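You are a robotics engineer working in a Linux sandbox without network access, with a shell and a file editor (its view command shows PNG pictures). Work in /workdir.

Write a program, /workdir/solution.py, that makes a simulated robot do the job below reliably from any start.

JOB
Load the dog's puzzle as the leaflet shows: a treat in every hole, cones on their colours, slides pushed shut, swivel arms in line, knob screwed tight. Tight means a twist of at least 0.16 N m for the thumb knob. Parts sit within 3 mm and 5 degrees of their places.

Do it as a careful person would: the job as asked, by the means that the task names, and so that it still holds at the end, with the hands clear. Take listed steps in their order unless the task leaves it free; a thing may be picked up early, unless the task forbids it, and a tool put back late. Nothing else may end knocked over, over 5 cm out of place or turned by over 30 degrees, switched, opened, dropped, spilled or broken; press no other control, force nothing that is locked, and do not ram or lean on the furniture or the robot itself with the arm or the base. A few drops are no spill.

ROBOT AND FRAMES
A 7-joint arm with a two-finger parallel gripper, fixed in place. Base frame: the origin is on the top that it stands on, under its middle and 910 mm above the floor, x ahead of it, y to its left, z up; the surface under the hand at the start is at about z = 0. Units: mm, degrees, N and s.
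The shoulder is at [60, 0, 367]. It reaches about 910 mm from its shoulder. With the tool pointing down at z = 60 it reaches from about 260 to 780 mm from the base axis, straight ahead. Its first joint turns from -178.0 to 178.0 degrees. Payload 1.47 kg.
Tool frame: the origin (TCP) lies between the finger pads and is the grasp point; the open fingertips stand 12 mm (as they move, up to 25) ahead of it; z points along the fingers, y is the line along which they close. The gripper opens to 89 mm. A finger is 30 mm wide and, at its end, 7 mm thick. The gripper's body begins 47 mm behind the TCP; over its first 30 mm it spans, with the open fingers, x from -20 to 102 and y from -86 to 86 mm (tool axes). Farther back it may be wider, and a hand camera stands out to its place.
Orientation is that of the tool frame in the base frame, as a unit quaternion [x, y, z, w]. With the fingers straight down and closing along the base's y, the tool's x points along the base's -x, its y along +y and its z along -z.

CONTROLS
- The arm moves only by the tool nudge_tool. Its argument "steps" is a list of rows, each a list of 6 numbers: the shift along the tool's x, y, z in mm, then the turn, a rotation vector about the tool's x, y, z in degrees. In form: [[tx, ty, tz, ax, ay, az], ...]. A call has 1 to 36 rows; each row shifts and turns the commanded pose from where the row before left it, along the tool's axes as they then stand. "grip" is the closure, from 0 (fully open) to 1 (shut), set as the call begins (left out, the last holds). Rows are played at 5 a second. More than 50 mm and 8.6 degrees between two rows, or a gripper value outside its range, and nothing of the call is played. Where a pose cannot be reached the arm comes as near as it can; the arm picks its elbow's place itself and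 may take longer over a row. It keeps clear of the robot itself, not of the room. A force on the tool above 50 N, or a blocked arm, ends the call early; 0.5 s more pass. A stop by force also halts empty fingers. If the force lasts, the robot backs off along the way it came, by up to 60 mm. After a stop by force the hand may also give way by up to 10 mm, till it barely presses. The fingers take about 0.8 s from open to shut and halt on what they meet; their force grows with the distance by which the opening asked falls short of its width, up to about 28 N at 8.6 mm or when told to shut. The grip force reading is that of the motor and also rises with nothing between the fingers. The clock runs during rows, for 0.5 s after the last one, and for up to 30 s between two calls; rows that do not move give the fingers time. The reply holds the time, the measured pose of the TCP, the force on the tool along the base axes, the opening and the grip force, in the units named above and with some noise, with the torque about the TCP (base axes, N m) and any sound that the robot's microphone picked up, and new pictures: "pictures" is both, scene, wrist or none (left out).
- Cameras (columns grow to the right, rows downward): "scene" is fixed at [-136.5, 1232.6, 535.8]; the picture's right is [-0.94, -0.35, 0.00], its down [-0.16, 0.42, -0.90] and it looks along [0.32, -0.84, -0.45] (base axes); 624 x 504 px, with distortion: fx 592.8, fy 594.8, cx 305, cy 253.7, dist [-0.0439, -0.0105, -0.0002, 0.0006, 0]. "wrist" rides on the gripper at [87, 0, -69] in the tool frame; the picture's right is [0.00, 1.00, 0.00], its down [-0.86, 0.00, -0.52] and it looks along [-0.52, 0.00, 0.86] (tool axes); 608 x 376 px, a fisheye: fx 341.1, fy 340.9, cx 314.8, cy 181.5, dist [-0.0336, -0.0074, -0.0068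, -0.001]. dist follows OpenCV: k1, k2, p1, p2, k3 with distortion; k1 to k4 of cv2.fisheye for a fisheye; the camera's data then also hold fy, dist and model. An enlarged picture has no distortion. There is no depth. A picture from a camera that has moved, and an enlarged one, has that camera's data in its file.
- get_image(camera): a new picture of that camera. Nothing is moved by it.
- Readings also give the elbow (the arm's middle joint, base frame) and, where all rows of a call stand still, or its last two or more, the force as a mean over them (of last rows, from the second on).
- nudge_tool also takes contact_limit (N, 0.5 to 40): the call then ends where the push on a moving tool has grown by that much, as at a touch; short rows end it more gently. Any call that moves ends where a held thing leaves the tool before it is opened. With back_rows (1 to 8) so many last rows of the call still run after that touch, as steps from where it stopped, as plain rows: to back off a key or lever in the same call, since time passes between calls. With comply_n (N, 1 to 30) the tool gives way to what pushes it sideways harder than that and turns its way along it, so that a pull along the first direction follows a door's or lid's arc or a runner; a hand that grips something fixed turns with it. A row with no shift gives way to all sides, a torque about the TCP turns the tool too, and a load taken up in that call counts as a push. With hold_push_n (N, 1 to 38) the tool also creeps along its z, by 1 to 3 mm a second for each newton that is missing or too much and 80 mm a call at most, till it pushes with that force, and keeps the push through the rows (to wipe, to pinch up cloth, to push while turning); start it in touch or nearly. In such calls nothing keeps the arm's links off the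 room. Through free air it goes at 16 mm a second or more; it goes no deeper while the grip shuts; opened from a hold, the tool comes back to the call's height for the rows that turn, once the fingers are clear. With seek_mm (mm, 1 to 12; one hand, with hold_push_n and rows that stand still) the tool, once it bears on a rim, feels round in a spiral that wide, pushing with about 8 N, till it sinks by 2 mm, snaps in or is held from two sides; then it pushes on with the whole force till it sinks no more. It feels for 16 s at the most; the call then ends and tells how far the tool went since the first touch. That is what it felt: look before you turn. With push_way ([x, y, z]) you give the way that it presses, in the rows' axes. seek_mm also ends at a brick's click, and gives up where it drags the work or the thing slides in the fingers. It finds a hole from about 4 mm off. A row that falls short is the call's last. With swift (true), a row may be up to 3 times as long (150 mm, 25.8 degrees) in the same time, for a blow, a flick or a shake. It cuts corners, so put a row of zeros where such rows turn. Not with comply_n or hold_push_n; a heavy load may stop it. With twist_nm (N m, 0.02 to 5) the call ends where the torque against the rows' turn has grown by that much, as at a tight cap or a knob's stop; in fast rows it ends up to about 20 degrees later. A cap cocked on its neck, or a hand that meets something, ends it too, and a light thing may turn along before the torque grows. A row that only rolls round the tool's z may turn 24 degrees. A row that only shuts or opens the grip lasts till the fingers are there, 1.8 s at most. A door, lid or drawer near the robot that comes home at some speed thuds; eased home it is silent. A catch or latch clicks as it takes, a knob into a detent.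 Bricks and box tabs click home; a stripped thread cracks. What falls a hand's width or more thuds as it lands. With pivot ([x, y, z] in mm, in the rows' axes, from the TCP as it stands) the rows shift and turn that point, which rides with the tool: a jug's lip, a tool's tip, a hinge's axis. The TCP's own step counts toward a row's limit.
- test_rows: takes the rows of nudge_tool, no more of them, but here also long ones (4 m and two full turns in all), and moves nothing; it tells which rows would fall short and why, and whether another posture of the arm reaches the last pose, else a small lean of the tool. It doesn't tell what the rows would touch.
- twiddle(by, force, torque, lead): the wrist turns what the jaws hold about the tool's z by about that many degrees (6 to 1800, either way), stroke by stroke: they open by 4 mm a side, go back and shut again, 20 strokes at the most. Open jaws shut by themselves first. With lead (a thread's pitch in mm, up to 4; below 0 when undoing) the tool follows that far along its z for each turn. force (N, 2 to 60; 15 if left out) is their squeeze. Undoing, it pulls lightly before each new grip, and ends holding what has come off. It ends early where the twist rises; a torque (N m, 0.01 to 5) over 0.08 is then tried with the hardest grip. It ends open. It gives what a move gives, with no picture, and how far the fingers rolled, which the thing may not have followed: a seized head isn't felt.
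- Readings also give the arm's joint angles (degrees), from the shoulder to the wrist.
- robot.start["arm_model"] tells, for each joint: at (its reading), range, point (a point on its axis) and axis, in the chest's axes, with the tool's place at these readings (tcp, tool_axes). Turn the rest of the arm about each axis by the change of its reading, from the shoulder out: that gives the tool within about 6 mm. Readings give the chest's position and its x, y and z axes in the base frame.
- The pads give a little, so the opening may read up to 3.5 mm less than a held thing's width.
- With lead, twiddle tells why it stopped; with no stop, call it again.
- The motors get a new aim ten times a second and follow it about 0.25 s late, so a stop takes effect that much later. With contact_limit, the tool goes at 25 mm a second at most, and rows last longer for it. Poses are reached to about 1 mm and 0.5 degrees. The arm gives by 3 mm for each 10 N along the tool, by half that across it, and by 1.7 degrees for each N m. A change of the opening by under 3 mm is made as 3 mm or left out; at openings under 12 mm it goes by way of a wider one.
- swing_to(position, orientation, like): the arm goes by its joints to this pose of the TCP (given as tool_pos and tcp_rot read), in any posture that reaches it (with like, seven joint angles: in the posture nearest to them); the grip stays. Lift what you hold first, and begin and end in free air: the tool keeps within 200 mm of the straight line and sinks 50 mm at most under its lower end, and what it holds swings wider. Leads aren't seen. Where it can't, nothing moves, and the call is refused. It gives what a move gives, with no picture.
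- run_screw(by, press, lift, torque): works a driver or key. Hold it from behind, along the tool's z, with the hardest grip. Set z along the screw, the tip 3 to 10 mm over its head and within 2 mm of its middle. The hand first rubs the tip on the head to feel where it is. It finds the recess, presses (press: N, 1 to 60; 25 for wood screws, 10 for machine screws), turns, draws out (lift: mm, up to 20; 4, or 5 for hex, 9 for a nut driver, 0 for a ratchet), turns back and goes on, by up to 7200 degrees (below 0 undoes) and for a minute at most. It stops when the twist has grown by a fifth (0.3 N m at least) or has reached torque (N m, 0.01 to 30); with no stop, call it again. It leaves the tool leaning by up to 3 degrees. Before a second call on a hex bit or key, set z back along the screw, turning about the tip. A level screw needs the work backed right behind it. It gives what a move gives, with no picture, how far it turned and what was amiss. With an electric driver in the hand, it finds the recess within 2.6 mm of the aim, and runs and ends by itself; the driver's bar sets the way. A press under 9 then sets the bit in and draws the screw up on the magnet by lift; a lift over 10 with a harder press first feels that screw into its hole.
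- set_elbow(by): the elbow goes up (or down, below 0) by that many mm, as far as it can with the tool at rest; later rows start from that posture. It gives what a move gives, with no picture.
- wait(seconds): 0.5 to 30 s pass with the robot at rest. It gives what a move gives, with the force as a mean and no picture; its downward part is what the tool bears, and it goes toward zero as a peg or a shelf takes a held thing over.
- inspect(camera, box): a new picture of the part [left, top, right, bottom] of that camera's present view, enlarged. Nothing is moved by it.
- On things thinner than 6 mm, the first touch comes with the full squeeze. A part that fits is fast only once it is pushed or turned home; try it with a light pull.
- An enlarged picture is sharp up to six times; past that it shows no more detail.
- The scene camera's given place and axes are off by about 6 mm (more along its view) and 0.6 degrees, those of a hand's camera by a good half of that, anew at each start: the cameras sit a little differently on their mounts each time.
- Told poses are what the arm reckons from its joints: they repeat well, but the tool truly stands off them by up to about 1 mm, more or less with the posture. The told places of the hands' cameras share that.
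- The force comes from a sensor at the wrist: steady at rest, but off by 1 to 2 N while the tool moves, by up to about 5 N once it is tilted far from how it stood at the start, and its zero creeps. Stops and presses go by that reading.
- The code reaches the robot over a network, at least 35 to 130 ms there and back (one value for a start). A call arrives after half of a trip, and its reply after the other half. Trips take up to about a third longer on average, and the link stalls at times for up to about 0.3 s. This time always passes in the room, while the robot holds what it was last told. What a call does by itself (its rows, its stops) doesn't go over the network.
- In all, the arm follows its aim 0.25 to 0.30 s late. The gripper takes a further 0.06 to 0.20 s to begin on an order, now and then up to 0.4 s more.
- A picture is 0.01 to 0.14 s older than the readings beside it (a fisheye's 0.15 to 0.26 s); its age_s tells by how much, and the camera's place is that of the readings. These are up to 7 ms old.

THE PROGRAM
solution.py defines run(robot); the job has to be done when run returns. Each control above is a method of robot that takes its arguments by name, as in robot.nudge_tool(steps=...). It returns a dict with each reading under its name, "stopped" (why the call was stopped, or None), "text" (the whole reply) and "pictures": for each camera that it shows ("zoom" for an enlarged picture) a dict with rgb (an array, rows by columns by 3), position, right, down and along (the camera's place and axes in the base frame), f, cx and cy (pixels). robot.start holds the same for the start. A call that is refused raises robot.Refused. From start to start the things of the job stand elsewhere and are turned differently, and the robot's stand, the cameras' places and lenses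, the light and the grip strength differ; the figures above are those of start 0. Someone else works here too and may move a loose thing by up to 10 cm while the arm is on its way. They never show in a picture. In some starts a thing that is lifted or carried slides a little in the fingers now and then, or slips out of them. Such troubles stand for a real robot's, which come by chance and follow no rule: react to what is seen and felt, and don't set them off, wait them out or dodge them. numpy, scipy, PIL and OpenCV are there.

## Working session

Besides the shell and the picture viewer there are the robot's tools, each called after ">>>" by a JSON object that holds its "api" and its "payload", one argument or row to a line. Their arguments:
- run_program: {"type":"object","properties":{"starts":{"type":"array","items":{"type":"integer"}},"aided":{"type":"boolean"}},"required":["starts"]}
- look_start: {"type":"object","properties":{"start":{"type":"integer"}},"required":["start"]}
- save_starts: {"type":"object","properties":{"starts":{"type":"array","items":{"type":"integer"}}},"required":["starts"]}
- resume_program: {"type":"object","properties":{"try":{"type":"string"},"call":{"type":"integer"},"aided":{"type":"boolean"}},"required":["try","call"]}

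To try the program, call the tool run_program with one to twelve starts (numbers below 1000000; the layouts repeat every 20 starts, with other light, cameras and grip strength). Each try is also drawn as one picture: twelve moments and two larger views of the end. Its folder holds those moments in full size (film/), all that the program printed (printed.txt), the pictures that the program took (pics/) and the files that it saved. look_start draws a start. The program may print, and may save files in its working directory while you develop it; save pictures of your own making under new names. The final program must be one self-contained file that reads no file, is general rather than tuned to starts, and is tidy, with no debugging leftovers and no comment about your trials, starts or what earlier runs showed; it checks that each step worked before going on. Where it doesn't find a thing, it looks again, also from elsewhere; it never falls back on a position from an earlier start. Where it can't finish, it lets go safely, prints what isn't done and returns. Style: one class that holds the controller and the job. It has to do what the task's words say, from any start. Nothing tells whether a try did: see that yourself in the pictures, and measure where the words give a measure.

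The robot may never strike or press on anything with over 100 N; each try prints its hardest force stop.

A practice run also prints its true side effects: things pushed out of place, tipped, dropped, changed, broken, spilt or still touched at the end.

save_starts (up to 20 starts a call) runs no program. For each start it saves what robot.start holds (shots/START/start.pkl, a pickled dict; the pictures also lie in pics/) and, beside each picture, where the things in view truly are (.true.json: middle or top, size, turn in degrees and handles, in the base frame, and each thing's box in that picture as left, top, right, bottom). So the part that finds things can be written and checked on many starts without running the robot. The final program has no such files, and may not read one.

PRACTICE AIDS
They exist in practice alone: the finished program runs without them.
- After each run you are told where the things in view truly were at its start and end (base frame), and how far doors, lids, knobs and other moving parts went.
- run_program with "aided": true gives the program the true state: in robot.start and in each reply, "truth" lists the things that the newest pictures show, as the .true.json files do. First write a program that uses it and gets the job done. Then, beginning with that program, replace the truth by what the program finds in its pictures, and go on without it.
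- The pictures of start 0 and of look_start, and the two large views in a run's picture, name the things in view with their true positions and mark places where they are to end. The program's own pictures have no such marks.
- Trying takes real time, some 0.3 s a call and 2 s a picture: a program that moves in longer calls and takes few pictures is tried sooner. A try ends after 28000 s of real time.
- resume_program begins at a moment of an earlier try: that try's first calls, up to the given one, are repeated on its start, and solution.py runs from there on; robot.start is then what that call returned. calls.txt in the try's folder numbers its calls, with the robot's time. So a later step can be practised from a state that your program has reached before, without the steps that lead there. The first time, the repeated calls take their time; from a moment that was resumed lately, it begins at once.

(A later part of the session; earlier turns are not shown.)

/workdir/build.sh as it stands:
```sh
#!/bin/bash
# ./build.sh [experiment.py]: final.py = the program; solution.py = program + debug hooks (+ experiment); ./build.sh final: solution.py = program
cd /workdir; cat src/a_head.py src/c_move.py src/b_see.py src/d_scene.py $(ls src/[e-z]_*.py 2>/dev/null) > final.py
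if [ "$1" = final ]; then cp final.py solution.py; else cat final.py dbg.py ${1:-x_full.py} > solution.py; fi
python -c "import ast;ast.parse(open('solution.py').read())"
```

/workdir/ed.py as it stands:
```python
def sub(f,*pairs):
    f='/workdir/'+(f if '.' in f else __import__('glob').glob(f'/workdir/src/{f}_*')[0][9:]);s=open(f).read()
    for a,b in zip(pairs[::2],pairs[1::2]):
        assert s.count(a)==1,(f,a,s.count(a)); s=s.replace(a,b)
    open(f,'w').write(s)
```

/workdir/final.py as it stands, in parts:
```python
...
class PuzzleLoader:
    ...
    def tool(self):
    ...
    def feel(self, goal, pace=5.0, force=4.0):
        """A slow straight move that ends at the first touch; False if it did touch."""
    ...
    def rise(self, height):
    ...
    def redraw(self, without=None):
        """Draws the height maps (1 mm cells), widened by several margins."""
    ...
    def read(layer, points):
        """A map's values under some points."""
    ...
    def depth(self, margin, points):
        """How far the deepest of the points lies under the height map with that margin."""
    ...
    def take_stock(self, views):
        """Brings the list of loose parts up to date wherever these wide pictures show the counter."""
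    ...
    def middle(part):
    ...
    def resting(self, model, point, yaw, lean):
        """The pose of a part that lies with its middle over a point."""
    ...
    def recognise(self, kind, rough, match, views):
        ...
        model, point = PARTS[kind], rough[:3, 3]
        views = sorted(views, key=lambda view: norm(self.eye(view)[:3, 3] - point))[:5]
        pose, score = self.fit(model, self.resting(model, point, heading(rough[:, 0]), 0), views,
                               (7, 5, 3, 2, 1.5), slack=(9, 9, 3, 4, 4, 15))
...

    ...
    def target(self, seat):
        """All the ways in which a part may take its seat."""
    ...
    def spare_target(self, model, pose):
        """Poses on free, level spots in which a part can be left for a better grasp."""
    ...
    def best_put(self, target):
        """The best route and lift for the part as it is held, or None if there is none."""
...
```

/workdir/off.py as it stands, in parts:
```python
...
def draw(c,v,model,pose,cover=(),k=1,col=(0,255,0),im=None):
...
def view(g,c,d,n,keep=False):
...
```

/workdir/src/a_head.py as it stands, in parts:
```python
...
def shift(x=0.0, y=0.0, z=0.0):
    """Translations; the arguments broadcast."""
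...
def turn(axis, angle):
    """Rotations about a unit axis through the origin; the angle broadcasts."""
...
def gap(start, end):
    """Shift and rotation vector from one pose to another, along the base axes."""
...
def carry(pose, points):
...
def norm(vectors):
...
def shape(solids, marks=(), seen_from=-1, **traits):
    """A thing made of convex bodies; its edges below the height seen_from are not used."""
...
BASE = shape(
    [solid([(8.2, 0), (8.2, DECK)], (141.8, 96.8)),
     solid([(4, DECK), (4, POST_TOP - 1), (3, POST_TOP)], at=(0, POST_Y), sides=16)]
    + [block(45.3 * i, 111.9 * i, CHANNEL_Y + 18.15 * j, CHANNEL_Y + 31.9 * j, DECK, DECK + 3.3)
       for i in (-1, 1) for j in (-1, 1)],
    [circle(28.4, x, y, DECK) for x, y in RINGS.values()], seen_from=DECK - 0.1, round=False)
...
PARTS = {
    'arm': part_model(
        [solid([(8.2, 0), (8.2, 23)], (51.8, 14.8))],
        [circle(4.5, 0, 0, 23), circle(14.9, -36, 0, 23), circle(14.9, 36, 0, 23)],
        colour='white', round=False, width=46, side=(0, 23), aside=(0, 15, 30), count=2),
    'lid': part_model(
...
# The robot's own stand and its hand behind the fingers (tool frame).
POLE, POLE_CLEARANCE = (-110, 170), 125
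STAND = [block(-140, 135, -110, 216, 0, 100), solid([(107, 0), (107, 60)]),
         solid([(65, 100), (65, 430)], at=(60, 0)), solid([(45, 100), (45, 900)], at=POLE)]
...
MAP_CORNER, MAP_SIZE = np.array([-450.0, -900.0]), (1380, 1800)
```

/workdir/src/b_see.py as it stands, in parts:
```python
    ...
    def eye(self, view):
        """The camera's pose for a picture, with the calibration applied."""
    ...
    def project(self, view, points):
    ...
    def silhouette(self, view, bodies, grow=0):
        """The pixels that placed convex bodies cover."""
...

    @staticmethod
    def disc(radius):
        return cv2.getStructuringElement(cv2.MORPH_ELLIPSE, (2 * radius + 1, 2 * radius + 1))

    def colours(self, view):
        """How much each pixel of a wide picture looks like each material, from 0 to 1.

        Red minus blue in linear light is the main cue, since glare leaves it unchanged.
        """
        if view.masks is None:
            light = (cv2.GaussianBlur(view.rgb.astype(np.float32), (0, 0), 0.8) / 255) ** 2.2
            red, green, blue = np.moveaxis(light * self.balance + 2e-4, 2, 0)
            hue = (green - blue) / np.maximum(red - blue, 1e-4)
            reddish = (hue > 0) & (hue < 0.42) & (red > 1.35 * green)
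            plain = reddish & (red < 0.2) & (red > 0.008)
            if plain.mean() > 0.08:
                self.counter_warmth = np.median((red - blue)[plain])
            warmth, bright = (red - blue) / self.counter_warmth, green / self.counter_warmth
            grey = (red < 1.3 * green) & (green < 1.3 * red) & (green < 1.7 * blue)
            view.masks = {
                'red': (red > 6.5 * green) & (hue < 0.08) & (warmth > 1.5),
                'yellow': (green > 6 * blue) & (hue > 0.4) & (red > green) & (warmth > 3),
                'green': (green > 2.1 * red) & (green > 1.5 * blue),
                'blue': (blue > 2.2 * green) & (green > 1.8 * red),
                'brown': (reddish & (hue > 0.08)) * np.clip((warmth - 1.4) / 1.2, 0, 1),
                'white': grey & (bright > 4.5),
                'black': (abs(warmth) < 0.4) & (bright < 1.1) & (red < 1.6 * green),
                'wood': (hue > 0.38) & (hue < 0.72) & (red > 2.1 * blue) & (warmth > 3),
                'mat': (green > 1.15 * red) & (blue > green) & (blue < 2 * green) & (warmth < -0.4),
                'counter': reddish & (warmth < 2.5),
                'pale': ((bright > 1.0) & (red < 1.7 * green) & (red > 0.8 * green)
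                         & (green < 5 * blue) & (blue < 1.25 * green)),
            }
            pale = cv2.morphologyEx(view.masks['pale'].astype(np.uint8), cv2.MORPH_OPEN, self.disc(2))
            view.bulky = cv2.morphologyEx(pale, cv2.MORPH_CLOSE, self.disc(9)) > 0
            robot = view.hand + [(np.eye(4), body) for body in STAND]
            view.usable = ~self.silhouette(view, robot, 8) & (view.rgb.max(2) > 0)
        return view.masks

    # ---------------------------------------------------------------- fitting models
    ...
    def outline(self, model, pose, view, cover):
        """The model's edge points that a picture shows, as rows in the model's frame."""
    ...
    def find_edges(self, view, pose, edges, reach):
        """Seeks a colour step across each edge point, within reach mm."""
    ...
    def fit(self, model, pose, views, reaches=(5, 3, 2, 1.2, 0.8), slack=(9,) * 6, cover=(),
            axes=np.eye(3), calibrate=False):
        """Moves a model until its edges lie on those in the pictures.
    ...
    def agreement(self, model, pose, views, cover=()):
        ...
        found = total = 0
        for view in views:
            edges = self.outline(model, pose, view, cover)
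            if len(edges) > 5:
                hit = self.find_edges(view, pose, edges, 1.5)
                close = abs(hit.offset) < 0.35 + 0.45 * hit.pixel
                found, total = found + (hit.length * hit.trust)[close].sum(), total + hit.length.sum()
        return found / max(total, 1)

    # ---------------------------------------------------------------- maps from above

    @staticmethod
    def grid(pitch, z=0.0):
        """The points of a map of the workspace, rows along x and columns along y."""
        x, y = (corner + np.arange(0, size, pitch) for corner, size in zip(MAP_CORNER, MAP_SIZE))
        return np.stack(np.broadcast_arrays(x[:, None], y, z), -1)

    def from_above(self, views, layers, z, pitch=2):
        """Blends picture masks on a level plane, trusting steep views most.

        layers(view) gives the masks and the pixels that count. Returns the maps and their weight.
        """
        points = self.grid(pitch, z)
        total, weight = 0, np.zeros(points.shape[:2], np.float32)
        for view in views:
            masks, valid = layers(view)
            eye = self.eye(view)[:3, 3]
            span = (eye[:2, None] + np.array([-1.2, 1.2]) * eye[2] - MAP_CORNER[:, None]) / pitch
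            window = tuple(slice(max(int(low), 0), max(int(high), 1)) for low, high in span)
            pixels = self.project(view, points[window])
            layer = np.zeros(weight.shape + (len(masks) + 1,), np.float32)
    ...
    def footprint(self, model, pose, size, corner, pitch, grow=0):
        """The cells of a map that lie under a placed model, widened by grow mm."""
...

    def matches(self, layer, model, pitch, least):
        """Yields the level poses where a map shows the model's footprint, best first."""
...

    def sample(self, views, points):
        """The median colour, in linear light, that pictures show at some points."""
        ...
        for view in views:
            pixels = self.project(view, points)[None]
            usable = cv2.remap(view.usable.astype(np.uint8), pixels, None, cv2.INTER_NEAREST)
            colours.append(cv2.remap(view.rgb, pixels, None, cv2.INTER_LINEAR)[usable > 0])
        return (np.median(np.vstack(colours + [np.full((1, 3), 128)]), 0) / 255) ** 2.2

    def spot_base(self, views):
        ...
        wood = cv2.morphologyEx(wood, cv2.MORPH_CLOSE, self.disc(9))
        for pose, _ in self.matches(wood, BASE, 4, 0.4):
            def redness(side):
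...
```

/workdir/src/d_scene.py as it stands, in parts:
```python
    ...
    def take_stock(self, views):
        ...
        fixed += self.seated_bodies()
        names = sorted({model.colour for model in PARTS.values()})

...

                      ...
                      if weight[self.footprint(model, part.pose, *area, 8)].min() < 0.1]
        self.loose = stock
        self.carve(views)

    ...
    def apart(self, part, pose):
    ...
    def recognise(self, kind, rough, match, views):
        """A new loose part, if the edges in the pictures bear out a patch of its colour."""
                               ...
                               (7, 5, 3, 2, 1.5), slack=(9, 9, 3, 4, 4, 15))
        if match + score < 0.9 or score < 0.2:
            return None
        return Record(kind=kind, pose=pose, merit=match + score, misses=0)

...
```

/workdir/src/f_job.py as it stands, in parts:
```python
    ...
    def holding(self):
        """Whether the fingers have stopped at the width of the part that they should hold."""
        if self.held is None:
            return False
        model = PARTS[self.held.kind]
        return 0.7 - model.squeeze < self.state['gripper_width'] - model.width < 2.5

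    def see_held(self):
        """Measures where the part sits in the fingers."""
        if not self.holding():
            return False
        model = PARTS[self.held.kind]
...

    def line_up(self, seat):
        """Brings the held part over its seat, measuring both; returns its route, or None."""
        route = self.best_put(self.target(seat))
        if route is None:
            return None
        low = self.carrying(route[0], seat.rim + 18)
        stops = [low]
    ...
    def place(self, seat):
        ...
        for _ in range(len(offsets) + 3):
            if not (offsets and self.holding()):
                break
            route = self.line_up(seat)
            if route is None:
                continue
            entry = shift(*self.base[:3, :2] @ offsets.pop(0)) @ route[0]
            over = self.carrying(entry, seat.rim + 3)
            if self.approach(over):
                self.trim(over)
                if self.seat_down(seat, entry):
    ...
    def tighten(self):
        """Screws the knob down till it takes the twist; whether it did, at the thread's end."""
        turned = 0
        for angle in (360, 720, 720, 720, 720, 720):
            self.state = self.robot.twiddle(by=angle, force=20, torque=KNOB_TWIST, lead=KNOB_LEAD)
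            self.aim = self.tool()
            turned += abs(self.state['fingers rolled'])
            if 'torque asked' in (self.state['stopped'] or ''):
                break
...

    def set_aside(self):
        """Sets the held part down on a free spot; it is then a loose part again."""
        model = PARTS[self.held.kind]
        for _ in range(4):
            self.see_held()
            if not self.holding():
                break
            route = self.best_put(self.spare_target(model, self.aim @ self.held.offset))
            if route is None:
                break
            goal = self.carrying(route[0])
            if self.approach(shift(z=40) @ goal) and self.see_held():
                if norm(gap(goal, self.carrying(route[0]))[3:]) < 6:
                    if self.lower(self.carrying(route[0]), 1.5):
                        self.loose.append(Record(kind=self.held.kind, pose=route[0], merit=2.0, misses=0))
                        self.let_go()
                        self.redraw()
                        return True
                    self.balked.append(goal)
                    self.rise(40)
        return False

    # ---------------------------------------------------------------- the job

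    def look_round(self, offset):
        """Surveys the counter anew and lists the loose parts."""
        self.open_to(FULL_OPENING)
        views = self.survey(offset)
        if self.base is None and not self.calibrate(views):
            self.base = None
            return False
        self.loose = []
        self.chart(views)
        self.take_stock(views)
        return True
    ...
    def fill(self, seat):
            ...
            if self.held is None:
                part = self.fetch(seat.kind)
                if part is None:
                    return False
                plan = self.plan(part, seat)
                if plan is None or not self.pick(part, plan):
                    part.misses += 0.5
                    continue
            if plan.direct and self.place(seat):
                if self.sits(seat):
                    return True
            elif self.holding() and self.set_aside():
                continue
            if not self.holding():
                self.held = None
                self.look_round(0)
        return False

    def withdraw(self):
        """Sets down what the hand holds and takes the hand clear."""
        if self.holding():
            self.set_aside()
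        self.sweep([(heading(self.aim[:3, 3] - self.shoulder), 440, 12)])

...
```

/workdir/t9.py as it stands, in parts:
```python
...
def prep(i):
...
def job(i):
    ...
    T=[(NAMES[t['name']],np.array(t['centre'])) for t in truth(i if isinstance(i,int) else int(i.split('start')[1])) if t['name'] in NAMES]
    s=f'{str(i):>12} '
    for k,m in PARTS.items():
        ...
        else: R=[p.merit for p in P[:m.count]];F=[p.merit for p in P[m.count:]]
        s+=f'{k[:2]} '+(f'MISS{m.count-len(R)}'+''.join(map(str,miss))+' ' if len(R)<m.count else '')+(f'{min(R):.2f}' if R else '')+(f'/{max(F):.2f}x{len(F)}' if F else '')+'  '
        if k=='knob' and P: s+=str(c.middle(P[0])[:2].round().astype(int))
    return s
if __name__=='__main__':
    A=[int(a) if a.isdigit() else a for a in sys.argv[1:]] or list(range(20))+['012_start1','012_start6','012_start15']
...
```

View /workdir/pics/a.png

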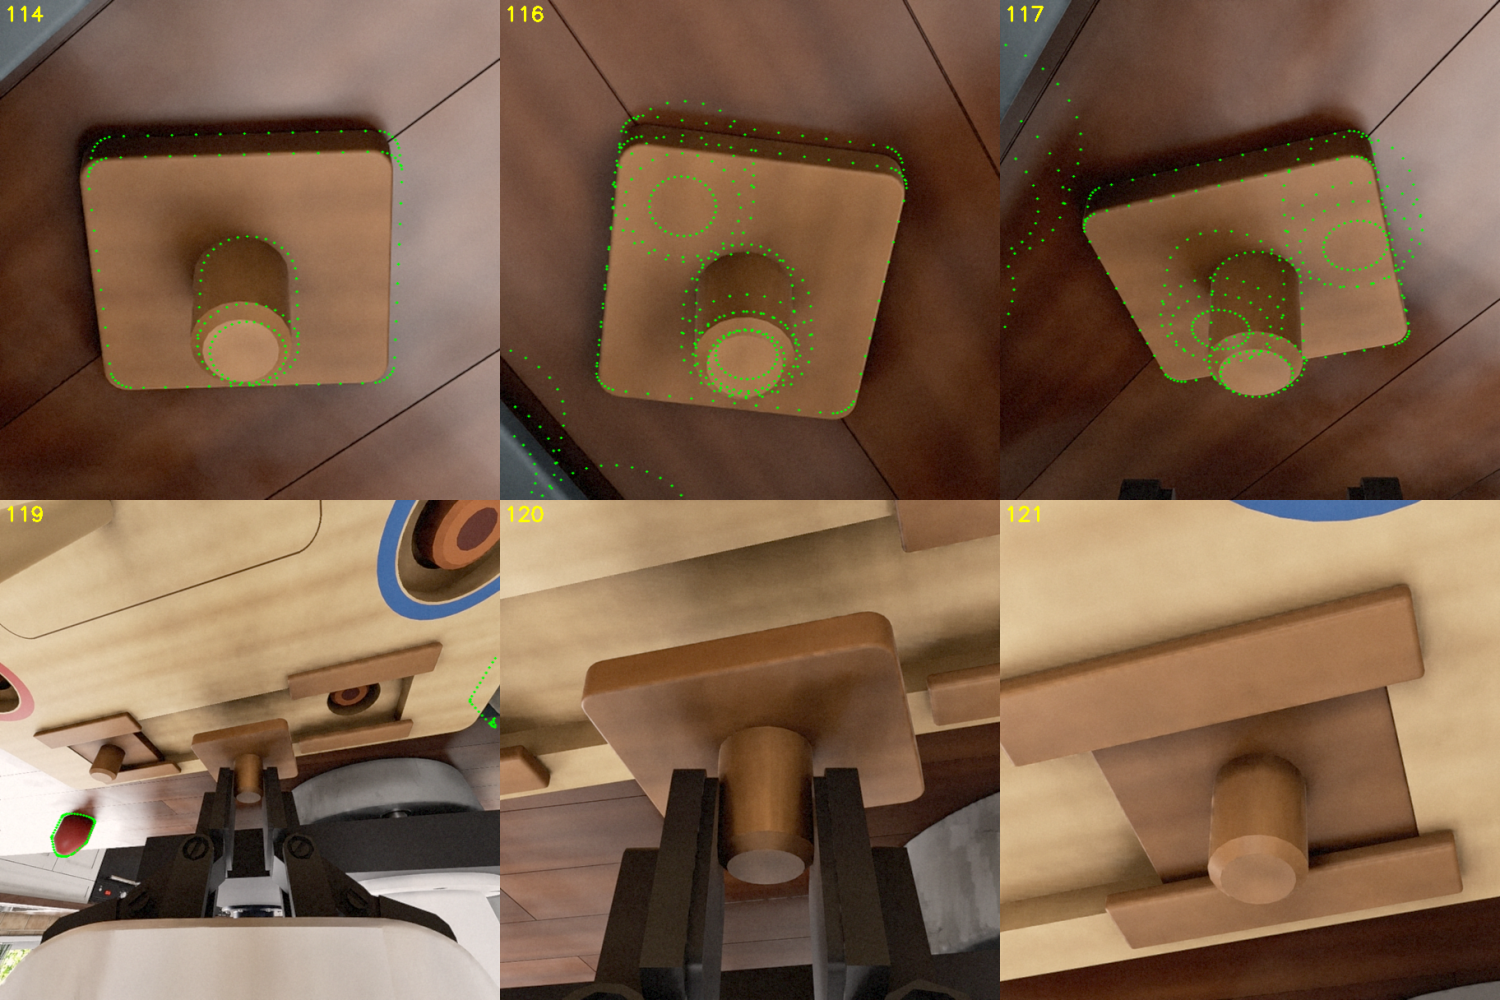

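```bash
cd /workdir; python t10.py 1:397,-202:black 012_start1:397,-202:black 012_start1:365,613:yellow 1:114,-166:brown 012_start1:114,-166:brown 13:485,-224:brown 2>&1 | tail -8
```

```text
1:397,-202:black 2 [38. 36. 36.] warm 0.01 bright 0.2 r/g 1.01 g/b 1.07 cw 0.07 [0.91 1.   0.98] [0.48, 0.43, 0.39, 0.37]
012_start1:397,-202:black 7 [13. 13. 14.] warm -0.01 bright 0.04 r/g 0.87 g/b 0.83 cw 0.035 [0.9  1.   0.97] [0.49, 0.47, 0.41]
012_start1:365,613:yellow 7 [200. 154.  31.] warm 14.87 bright 9.5 r/g 1.59 g/b 36.52 cw 0.035 [0.9  1.   0.97] [0.86]
1:114,-166:brown 4 [121.  76.  43.] warm 2.26 bright 0.98 r/g 2.58 g/b 3.58 cw 0.07 [0.91 1.   0.98] []
012_start1:114,-166:brown 7 [28. 10.  3.] warm 0.2 bright 0.02 r/g 9.42 g/b 19.33 cw 0.035 [0.9  1.   0.97] []
13:485,-224:brown 5 [79. 45. 19.] warm 2.67 bright 1.01 r/g 2.82 g/b 6.13 cw 0.022 [0.83 1.   1.11] [0.18]
```

View /workdir/pics/a.png

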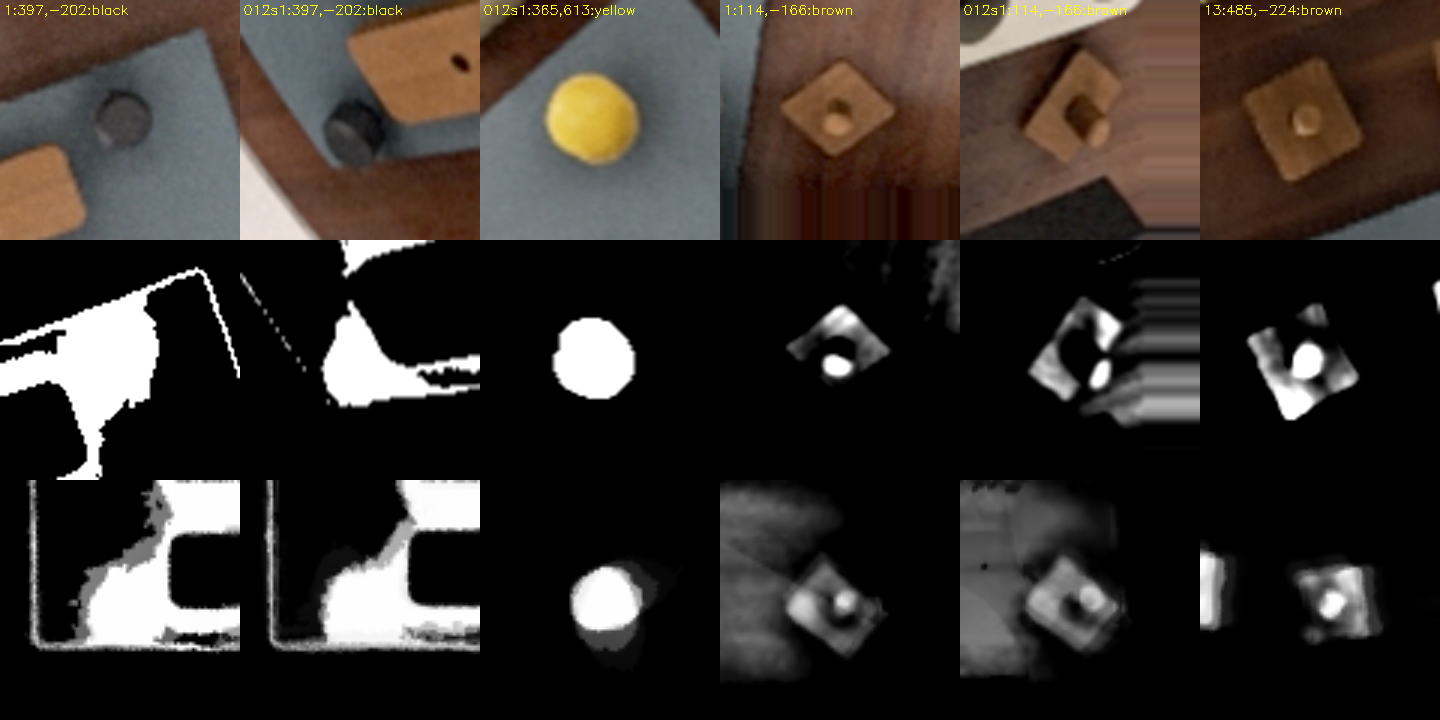

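```bash
cd /workdir; python - <<'E'
from ed import sub
s=open('src/b_see.py').read()
a=s.index('    def matches(');b=s.index('    def sample(')
s=s[:a]+'''    @staticmethod
    def contours(channels, faint):
        """A map's edges as unit vectors of twice their angle, shorter for steps under faint."""
        along, across = (np.gradient(channels, axis=axis) for axis in (1, 2))
        vectors = np.array([along ** 2 - across ** 2, 2 * along * across]).sum(1)
        return vectors / ((along ** 2 + across ** 2).sum(0) + faint ** 2)

    def matches(self, tint, picture, model, pitch, least):
        """Yields the level poses where maps show the model's colour and outline, best first."""
        half = int((norm(model.corners[:, :2]).max() + 12) / pitch)
        patch = (2 * half + 1,) * 2, -half * pitch, pitch
        rows, columns = np.nonzero(tint > 0.3)
        if len(rows) == 0:
            return
        window = np.s_[max(rows.min() - half, 0):rows.max() + half,
                       max(columns.min() - half, 0):columns.max() + half]
        contours = self.contours(picture[:, window[0], window[1]], 0.3)

        def overlap(layer, kernel):
            return cv2.filter2D(layer, -1, kernel, borderType=cv2.BORDER_CONSTANT)

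        best, best_yaw = np.zeros((2,) + tint.shape, np.float32)
        for yaw in [0] if model.round else np.arange(0, 180, 360 / half / 2):
            inner, near, far = (self.footprint(model, turn(Z, yaw), *patch, grow)
                                for grow in (0, 3, 10))
            inside, around = (overlap(tint[window], cells / cells.sum())
                              for cells in (inner, far & ~near))
            rim = self.contours(cv2.GaussianBlur(inner * 1.0, (0, 0), 0.6)[None], 0.4)
            outlined = sum(map(overlap, contours, rim / np.hypot(*rim).sum()))
            response = (inside - 0.9 * around) / 2 + outlined * np.clip(3 * inside, 0, 1)
            best_yaw[window][response > best[window]] = yaw
            best[window] = np.maximum(best[window], response)
        while best.max() > least:
            cell = np.unravel_index(best.argmax(), best.shape)
            pose = shift(*MAP_CORNER + pitch * np.array(cell)) @ turn(Z, best_yaw[cell])
            yield pose, best[cell]
            best[self.footprint(model, pose, best.shape, MAP_CORNER, pitch, 8)] = 0

'''+s[b:]
open('src/b_see.py','w').write(s)
sub('b',"self.matches(wood, BASE, 4, 0.4)","self.matches(wood, 3 * wood[None], BASE, 4, 0.4)")
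s=open('src/d_scene.py').read()
a=s.index("        names = sorted({model.colour");b=s.index("        self.loose = stock")
s=s[:a]+'''        for view in views:
            self.colours(view)
            view.free = ~self.silhouette(view, fixed, 3)
            view.tones = list(np.moveaxis(np.sqrt(view.rgb + np.float32(2)), 2, 0))
        vacant = ((self.elbow_room > -25) & (self.tabletop > 0))[::2, ::2]
        area, stock = (vacant.shape, MAP_CORNER, 2), []
        for kind, model in PARTS.items():
            if model.count == sum(seat.kind == kind for seat in self.seated):
                continue
            radii = norm(model.corners[:, :2])
            brim = model.corners[radii > radii.max() - 0.1, 2].max()
            maps, weight = self.from_above(
                views, lambda view: ([view.masks[model.colour] * view.free, *view.tones], view.usable),
                cv2.blur(self.ground[::2, ::2], (5, 5)) + brim)
            known = [part for part in self.loose if part.kind == kind]
            for rough, match in list(self.matches(maps[0] * vacant, maps[1:], model, 2, LEAST)):
                part = min(known, key=lambda old: self.apart(old, rough), default=None)
                if part is not None and self.apart(part, rough) < 8 + model.width / 4:
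                    known = [old for old in known if old is not part]
                else:
                    part = self.recognise(kind, rough, match, views)
                if part is not None:
                    stock.append(part)
            stock += [part for part in known
                      if weight[self.footprint(model, part.pose, *area, 8)].min() < 0.1]
            for part in stock:
                if part.kind == kind and part.merit > 1.1:
                    vacant &= ~self.footprint(model, part.pose, *area, 3)
'''+s[b:]
s=s.replace('''        if match + score < 0.9 or score < 0.2:
            return None
        return Record(kind=kind, pose=pose, merit=match + score, misses=0)''','''        if match + score < 0.6:
            return None
        return Record(kind=kind, pose=pose, merit=match + score, misses=0, m=match)''').replace('LEAST','0.3')
open('src/d_scene.py','w').write(s)
E
./build.sh; sed -i "s/f'{min(R):.2f}' if R/f'{min(R):.2f}({min(p.m for p in P if p.merit in R):.2f})' if R/; s/f'\/{max(F):.2f}x{len(F)}'/f'\/{max(F):.2f}({max(p.m for p in P if p.merit in F):.2f})x{len(F)}'/; s/s=f'{str(i):>12} '/s=f'{str(i)[-7:]:>7} {t:.0f}s '/" t9.py; sed -i "s/^        s+=f'{k\[:2\]} '/        if k in RINGS and R and R[0]>1.3 and not F: continue\n        s+=f'{k[:2]} '/" t9.py; time python t9.py 1 3 9 13 14 17 18 012_start1 012_start15 012_start6
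```

```text
      1 14s ar 1.83(1.23)/0.94(0.56)x20  li 1.95(1.32)/0.87(0.53)x15  sl 1.57(0.90)/0.64(0.43)x3  tr 1.69(1.11)/0.94(0.61)x8  kn 1.26(0.70)/0.87(0.69)x9  [ 398 -202]
      3 13s ar 0.90(0.55)/0.88(0.57)x19  li 1.92(1.23)/1.25(0.72)x19  sl 1.67(1.01)/0.92(0.62)x9  tr 1.74(1.12)/0.98(0.62)x5  kn 1.27(0.79)/0.83(0.62)x2  [246  -9]
      9 14s ar 1.82(1.13)/1.11(0.70)x26  li 1.88(1.27)/0.88(0.52)x16  sl 1.60(1.03)/0.87(0.48)x6  tr 1.21(0.79)/0.86(0.49)x3  kn 1.88(1.26)/1.08(0.79)x2  [ 368 -251]re MISS1[ 16 231]   
     13 14s ar 1.92(1.25)/1.13(0.78)x21  li 1.87(1.30)/1.09(0.67)x12  sl 1.57(1.01)/0.94(0.59)x8  tr 1.54(1.06)/0.77(0.50)x7  kn 1.63(0.90)/0.86(0.58)x8  [ 154 -358]gr 1.54(0.95)/0.65(0.38)x1  
     14 13s ar 1.52(0.81)/1.05(0.63)x18  li 1.98(1.22)/0.72(0.46)x11  sl 1.46(0.90)/0.61(0.31)x1  tr 1.53(0.91)/0.88(0.58)x5  kn 1.48(0.98)/0.77(0.56)x8  [502  67]
     17 15s ar 1.69(1.20)/0.96(0.69)x25  li 1.72(1.20)/0.87(0.48)x14  sl 1.62(1.09)/0.88(0.57)x5  tr 1.12(0.81)/0.79(0.46)x3  kn 1.20(0.82)/0.75(0.45)x3  [471  11]
     18 16s ar 1.87(1.22)/1.22(0.75)x27  li 2.17(1.38)/1.02(0.68)x13  sl 1.71(1.10)/0.88(0.60)x7  tr MISS1[ 32 228] 1.61(1.18)/0.76(0.38)x4  kn 1.64(1.07)  [ 472 -283]
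_start1 14s ar 1.60(1.14)/0.99(0.57)x29  li 1.86(1.28)/0.92(0.54)x15  sl 1.41(0.92)/0.72(0.46)x7  tr 1.79(1.15)/1.00(0.58)x6  kn 1.43(0.72)/0.79(0.66)x10  [ 399 -203]ye 1.24(1.24)  
start15 14s ar 2.11(1.15)/1.14(0.74)x28  li 2.20(1.32)/0.96(0.58)x26  sl 1.94(1.18)/0.99(0.62)x15  tr 1.43(1.03)/0.74(0.40)x3  kn 1.74(0.99)/1.48(0.92)x8  [ 451 -356]
_start6 13s ar 2.18(1.25)/1.50(0.67)x27  li 1.89(1.30)/0.97(0.74)x12  sl 1.86(1.16)/0.90(0.74)x3  tr 1.84(1.23)/0.85(0.53)x5  kn 1.52(0.88)/0.73(0.38)x1  [ 114 -272]
real	1m36.414s
user	2m41.851s
sys	0m2.340s
```

```bash
cd /workdir; python - <<'E'
from ed import sub
sub('d',"list(self.matches(maps[0] * vacant, maps[1:], model, 2, 0.3))","islice(self.matches(maps[0] * vacant, maps[1:], model, 2, 0.45),\n                                       model.count + 4)")
sub('a',"from types import","from itertools import islice\nfrom types import")
E
./build.sh; cat > t10.py <<'E'
"""t10.py i:kind:rank ... or i:kind:x,y : crops of the 3 nearest survey views with the candidate drawn"""
exec(open('t9.py').read().split("if __name__")[0])
ims=[];cache={}
for a in sys.argv[1:]:
    i,kind,r=a.split(':');i=int(i) if i.isdigit() else i
    if i not in cache: cache[i]=prep(i);cache[i][0].take_stock(cache[i][1])
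    c,V=cache[i];m=PARTS[kind]
    if ',' in r: pose=shift(*eval(r));P=None
    else: P=sorted([p for p in c.loose if p.kind==kind],key=lambda p:-p.merit)[int(r)];pose=P.pose
    p=carry(pose,m.middle[None])[0]
    def ok(v):
        u=c.project(v,p[None])[0].astype(int);return 0<=u[0]<608 and 0<=u[1]<376
    W=sorted([v for v in V if ok(v)],key=lambda v:norm(c.eye(v)[:3,3]-p));col=[]
    for v in (W+[V[0]]*3)[:3]:
        u=c.project(v,p[None])[0];im=draw(c,v,m,pose,k=2);im[(~v.usable).repeat(2,0).repeat(2,1)&(np.indices(im.shape[:2]).sum(0)%8==0)]=(255,0,255)
        col.append(cv2.getRectSubPix(im,(240,240),tuple(map(float,2*u))))
    im=np.vstack(col);cv2.putText(im,a.replace('_start','s'),(3,14),0,.45,(255,255,0),1);ims.append(im)
    print(a,p.round(),len(W),P and round(P.merit,2),'room',c.read(c.elbow_room,p),'top',c.read(c.tabletop,p))
cv2.imwrite('pics/a.png',np.hstack(ims)[...,::-1])
E
python t10.py 012_start1:yellow:0 012_start6:arm:2 012_start15:knob:1 3:arm:1 14:arm:1 18:treat:32,228
```

```text
012_start1:yellow:0 [364. 612.  35.] 7 1.24 room 104.69002 top 1
012_start6:arm:2 [555. 375.  18.] 12 1.0 room -20.880613 top 1
012_start15:knob:1 [907. 425.  12.] 1 1.48 room 70.028564 top 1
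3:arm:1 [549. 188.  10.] 8 0.9 room 44.72136 top 1
14:arm:1 [ 175. -101.   22.] 4 1.52 room 388.2525 top 1
18:treat:32,228 [ 32. 228.   8.] 4 None room 442.0 top 1
```

View /workdir/pics/a.png

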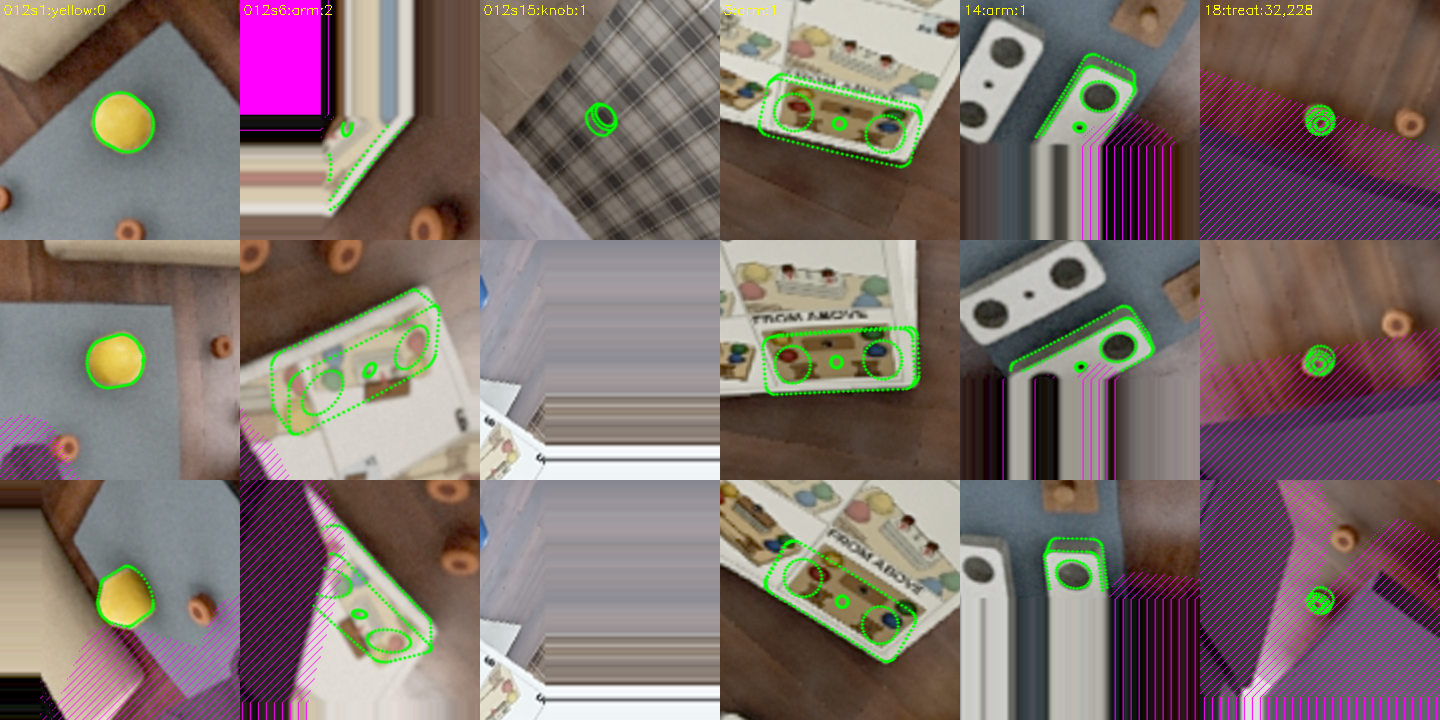

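```bash
cd /workdir; cat > t11.py <<'E'
exec(open('t9.py').read().split("if __name__")[0])
c,V=prep('012_start1');m=PARTS['yellow'];p=np.array([364,612,0.])
W=sorted(V,key=lambda v:norm(c.eye(v)[:3,3]-p))[:5]
pose,s=c.fit(m,c.resting(m,p,0,0),W,(7,5,3,2,1.5),slack=(9,9,3,4,4,15));print(s,pose[:3,3])
for v in W:
    e=c.outline(m,pose,v,());print(v.n,len(e))
    if len(e)>5: h=c.find_edges(v,pose,e,1.5);print(h.pixel,h.trust.mean(),h.offset[:12],{k:b[1] for k,b in v.blurs.items()})
print([(v.n,c.eye(v)[:3,3].round()) for v in V])
E
python t11.py
```

```text
0.0 [364. 612.  10.]
14 0
17 0
15 0
2 0
13 0
[(1, array([-114.,  481.,  511.])), (2, array([236., 480., 511.])), (3, array([503., 255., 511.])), (4, array([563., -90., 511.])), (5, array([ 389., -392.,  511.])), (6, array([  60., -512.,  511.])), (7, array([-268., -392.,  511.])), (8, array([ 544., -281.,  534.])), (9, array([613.,  95., 534.])), (10, array([422., 427., 534.])), (11, array([ 62., 560., 534.])), (12, array([287.,  62., 274.])), (13, array([396., 125., 274.])), (14, array([333., 234., 274.])), (15, array([225., 171., 275.])), (16, array([286., 127., 369.])), (17, array([465., 239., 295.])), (18, array([277., 134., 369.]))]
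```

```bash
cd /workdir; python - <<'E'
from ed import sub
sub('d',"""        views = sorted(views, key=lambda view: norm(self.eye(view)[:3, 3] - point))[:5]
""","""        views = sorted((view for view in views if self.usable(view, point[None])[0]),
                       key=lambda view: norm(self.eye(view)[:3, 3] - point))[:4]
""","if match + score < 0.6:","if match + score < 0.8:",
"""        vacant = ((self.elbow_room > -25) & (self.tabletop > 0))[::2, ::2]
""","""        vacant = ((self.elbow_room > -25) & (self.tabletop > 0))[::2, ::2]
        vacant &= norm(self.grid(2) - self.shoulder) < REACH
""")
sub('a',"POLE, POLE_CLEARANCE = (-110, 170), 125","POLE, POLE_CLEARANCE, REACH = (-110, 170), 125, 910")
sub('b',"""            pixels = self.project(view, points)[None]
            usable = cv2.remap(view.usable.astype(np.uint8), pixels, None, cv2.INTER_NEAREST)
            colours.append(cv2.remap(view.rgb, pixels, None, cv2.INTER_LINEAR)[usable > 0])
""","""            seen = cv2.remap(view.rgb, self.project(view, points)[None], None, cv2.INTER_LINEAR)
            colours.append(seen[0, self.usable(view, points)])
""","""    def sample(self""","""    def usable(self, view, points):
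        \"\"\"Which points lie in a wide picture, and not behind the robot.\"\"\"
        pixels = self.project(view, points)[None]
        return cv2.remap(view.usable.astype(np.uint8), pixels, None, cv2.INTER_NEAREST)[0] > 0

    def sample(self""","""            robot = view.hand + [(np.eye(4), body) for body in STAND]
            view.usable = ~self.silhouette(view, robot, 8) & (view.rgb.max(2) > 0)
""","""            stand = self.silhouette(view, [(np.eye(4), body) for body in STAND], 1)
            view.usable = ~self.silhouette(view, view.hand, 8) & ~stand & (view.rgb.max(2) > 0)
""")
E
./build.sh; time python t9.py 1 18 012_start1 012_start15 012_start6; sed -n 238,249p runs/012_start1/log.txt | cut -c1-200; grep -h -B2 -A3 "^ *lower.*False" runs/012_start{6,15}/log.txt | grep -v "fit\|best_put" | cut -c1-150 | head -60
```

```text
      1 10s ar 1.87(1.23)/0.94(0.56)x3  li 1.92(1.32)/0.87(0.53)x2  sl 1.57(0.90)  tr 1.76(1.11)/0.94(0.61)x1  kn 1.31(0.70)/0.86(0.68)x1  [ 398 -202]
     18 11s ar 1.88(1.22)/1.22(0.75)x4  li 2.21(1.38)/1.00(0.49)x1  sl 1.73(1.10)  tr 1.61(1.16)  kn 1.64(1.07)  [ 472 -283]
_start1 11s ar 1.59(1.13)/0.91(0.57)x3  li 1.86(1.28)/0.89(0.54)x1  sl 1.66(0.93)  tr 1.77(1.15)/0.87(0.58)x1  kn 1.30(0.72)  [ 398 -203]
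start15 12s ar 2.00(1.15)/1.07(0.72)x4  li 2.13(1.32)/0.90(0.58)x3  sl 1.90(1.18)/0.97(0.62)x1  tr 1.43(1.03)  kn 1.68(0.99)  [ 451 -356]
_start6 11s ar 2.18(1.25)/0.97(0.67)x4  li 1.79(1.30)/0.82(0.48)x1  sl 1.87(1.16)  tr 1.80(1.23)  kn 1.53(0.88)  [ 115 -272]
>fill right slide @371.2 #304
  >study {kind=slide pose=<[ 114.5 -168.4    0.8] y50.9 t0.6> merit=1.03} @371.2 #304
  <study -> None (0.6)
  >look_round 20 @376.3 #308
    . #309 nudge_tool g=0.00 [155.6, -167.6, 159.1] F[0.1, -0.2, 0.7] w88.9 0.0N   
  <look_round -> True (5.5)
  >study {kind=slide pose=<[ 113.  -167.9    1. ] y51.6 t0.6> merit=1.10} @420.7 #345
  <study -> None (1.4)
  >look_round 10 @432.3 #352
    . #353 nudge_tool g=0.00 [41.2, -192.3, 218.7] F[0.6, 0.5, 0.4] w88.9 0.1N   
  <look_round -> True (5.1)
  >study {kind=slide pose=<[ 112.9 -167.5    1.1] y51.3 t0.8> merit=1.01} @471.2 #386
    <line_up -> arr(1, 4, 4) (0.3)
    . #515 nudge_tool g=-1.00 [353.6, 129.2, 123.6] F[-0.3, 0.5, -0.4] w46.0 27.9N stopped in row 6: the force on the tool changed by as much as was a
    lower <[353.2 128.8  65.4] y-88.8 t0.1> 1 -> False (0.0)
    . #516 nudge_tool g=-1.00 [353.3, 129.0, 123.1] F[0.1, 0.4, -1.9] w46.0 27.7N stopped in row 2: the force on the tool changed by as much as was as
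    lower <[353.6 129.2  65.4] y-88.8 t0.1> 1 -> False (0.0)
    . #518 nudge_tool g=-1.00 [353.3, 128.8, 65.2] F[0.0, 0.1, -0.7] w46.0 27.4N stopped in row 7: the force on the tool changed by as much as was ask
    lower <[353.3 129.   65.4] y-88.8 t0.1> 1 -> True (0.0)
    . #519 nudge_tool g=0.40 [353.3, 128.8, 65.2] F[0.1, 0.3, -1.0] w53.6 0.1N   
--
    <line_up -> arr(1, 4, 4) (0.3)
    . #725 nudge_tool g=-1.00 [352.8, 131.6, 121.9] F[0.0, 0.5, -1.1] w46.4 27.3N stopped in row 2: the force on the tool changed by as much as was as
    lower <[352.8 131.  110. ] y-88.6 t2.6> 1 -> False (0.0)
    . #726 nudge_tool g=-1.00 [353.0, 131.5, 121.7] F[0.4, 0.8, -1.8] w46.0 27.6N stopped in row 2: the force on the tool changed by as much as was as
    lower <[352.8 131.6 110. ] y-88.6 t2.6> 1 -> False (0.0)
    lower <[353.  131.5 110. ] y-88.6 t2.6> 1 -> True (0.0)
    . #728 nudge_tool g=0.40 [353.2, 131.5, 109.2] F[0.0, 0.5, -1.4] w53.6 0.0N   
  <place -> True (0.3)
--
    <line_up -> arr(1, 4, 4) (0.3)
    . #505 nudge_tool g=-1.00 [304.2, -10.8, 68.6] F[0.6, -1.9, -0.8] w46.0 22.3N stopped in row 7: the force on the tool changed by as much as was as
    lower <[304.2 -10.5  65.5] y-89.8 t9.7> 1 -> False (0.0)
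    . #506 nudge_tool g=-1.00 [303.8, -10.9, 65.2] F[0.6, -1.6, 1.5] w46.0 22.4N stopped in row 3: the force on the tool changed by as much as was ask
    lower <[304.2 -10.8  65.5] y-89.8 t9.7> 1 -> True (0.0)
    . #507 nudge_tool g=0.40 [303.5, -10.1, 65.0] F[0.1, -0.8, 0.5] w53.5 0.1N   
real	0m37.429s
user	1m3.823s
sys	0m1.154s
```

```bash
cd /workdir; python - <<'E'
from ed import sub
sub('d',"if match + score < 0.8:","if match + score < 0.95:","misses=0, m=match)","misses=0)")
sub('f','''            if not (offsets and self.holding()):
                break
            route = self.line_up(seat)
            if route is None:
                continue
''','''            if not (offsets and self.holding()):
                break
            route = self.best_put(self.target(seat))
            if route is None:
                break
            route = self.line_up(seat, route)
            if route is None:
                continue
''','''    def line_up(self, seat):
        """Brings the held part over its seat, measuring both; returns its route, or None."""
        route = self.best_put(self.target(seat))
        if route is None:
            return None
''','''    def line_up(self, seat, route):
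        """Brings the held part over its seat, measuring both; returns the exact route, or None."""
''')
s=open('src/f_job.py').read()
a=s.index("    def set_aside(");b=s.index("    # ---------------------------------------------------------------- the job")
s=s[:a]+'''    def set_aside(self):
        """Sets the held part down on a free spot; it is then a loose part again."""
        kind = self.held.kind
        for attempt in range(5):
            self.see_held()
            if not self.holding():
                break
            route = self.best_put(self.spare_target(PARTS[kind], self.aim @ self.held.offset))
            if route is None:
                break
            goal = self.carrying(route[0])
            if not self.approach(shift(z=40) @ goal):
                continue
            self.see_held()
            if attempt < 2 and norm(gap(goal, self.carrying(route[0]))[3:]) > 6:
                continue
            goal[:3, 3] += (route[0] - goal @ self.held.offset)[:3, 3]
            self.lower(goal, 1.5 if kind == 'treat' else 6)
            if self.tool()[2, 3] - goal[2, 3] < 10 and self.holding():
                self.loose.append(Record(kind=kind, pose=route[0], merit=2.0, misses=0))
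                self.let_go()
                self.redraw()
                return True
            self.balked.append(goal)
            self.rise(40)
        return False

    def abandon(self):
        """Lowers the held part as it is, till it touches something, and lets go of it there."""
        corners = carry(self.aim @ self.held.offset, PARTS[self.held.kind].corners)
        self.feel(shift(z=self.depth(0, corners) - 3) @ self.aim)
        self.let_go()

'''+s[b:]
s=s.replace('''        if self.holding():
            self.set_aside()
''','''        if self.holding() and not self.set_aside() and self.holding():
            self.abandon()
''').replace('''            elif self.holding() and self.set_aside():
                continue
            if not self.holding():
                self.held = None
                self.look_round(0)
''','''            elif self.holding():
                if self.set_aside():
                    continue
                if self.holding():
                    self.abandon()
            self.held = None
            self.look_round(0)
''').replace('''            if self.held is None:
                part = self.fetch(seat.kind)
                if part is None:
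                    return False
                plan = self.plan(part, seat)
                if plan is None or not self.pick(part, plan):
                    part.misses += 0.5
                    continue
''','''            part = self.fetch(seat.kind)
            if part is None:
                return False
            plan = self.plan(part, seat)
            if plan is None or not self.pick(part, plan):
                part.misses += 0.5
                continue
''').replace("        turned = 0\n","").replace("            turned += abs(self.state['fingers rolled'])\n","")
open('src/f_job.py','w').write(s)
E
sed -i "s/({min(p.m for p in P if p.merit in R):.2f})//; s/({max(p.m for p in P if p.merit in F):.2f})//" t9.py; ./build.sh
```

```text
(no output)
```

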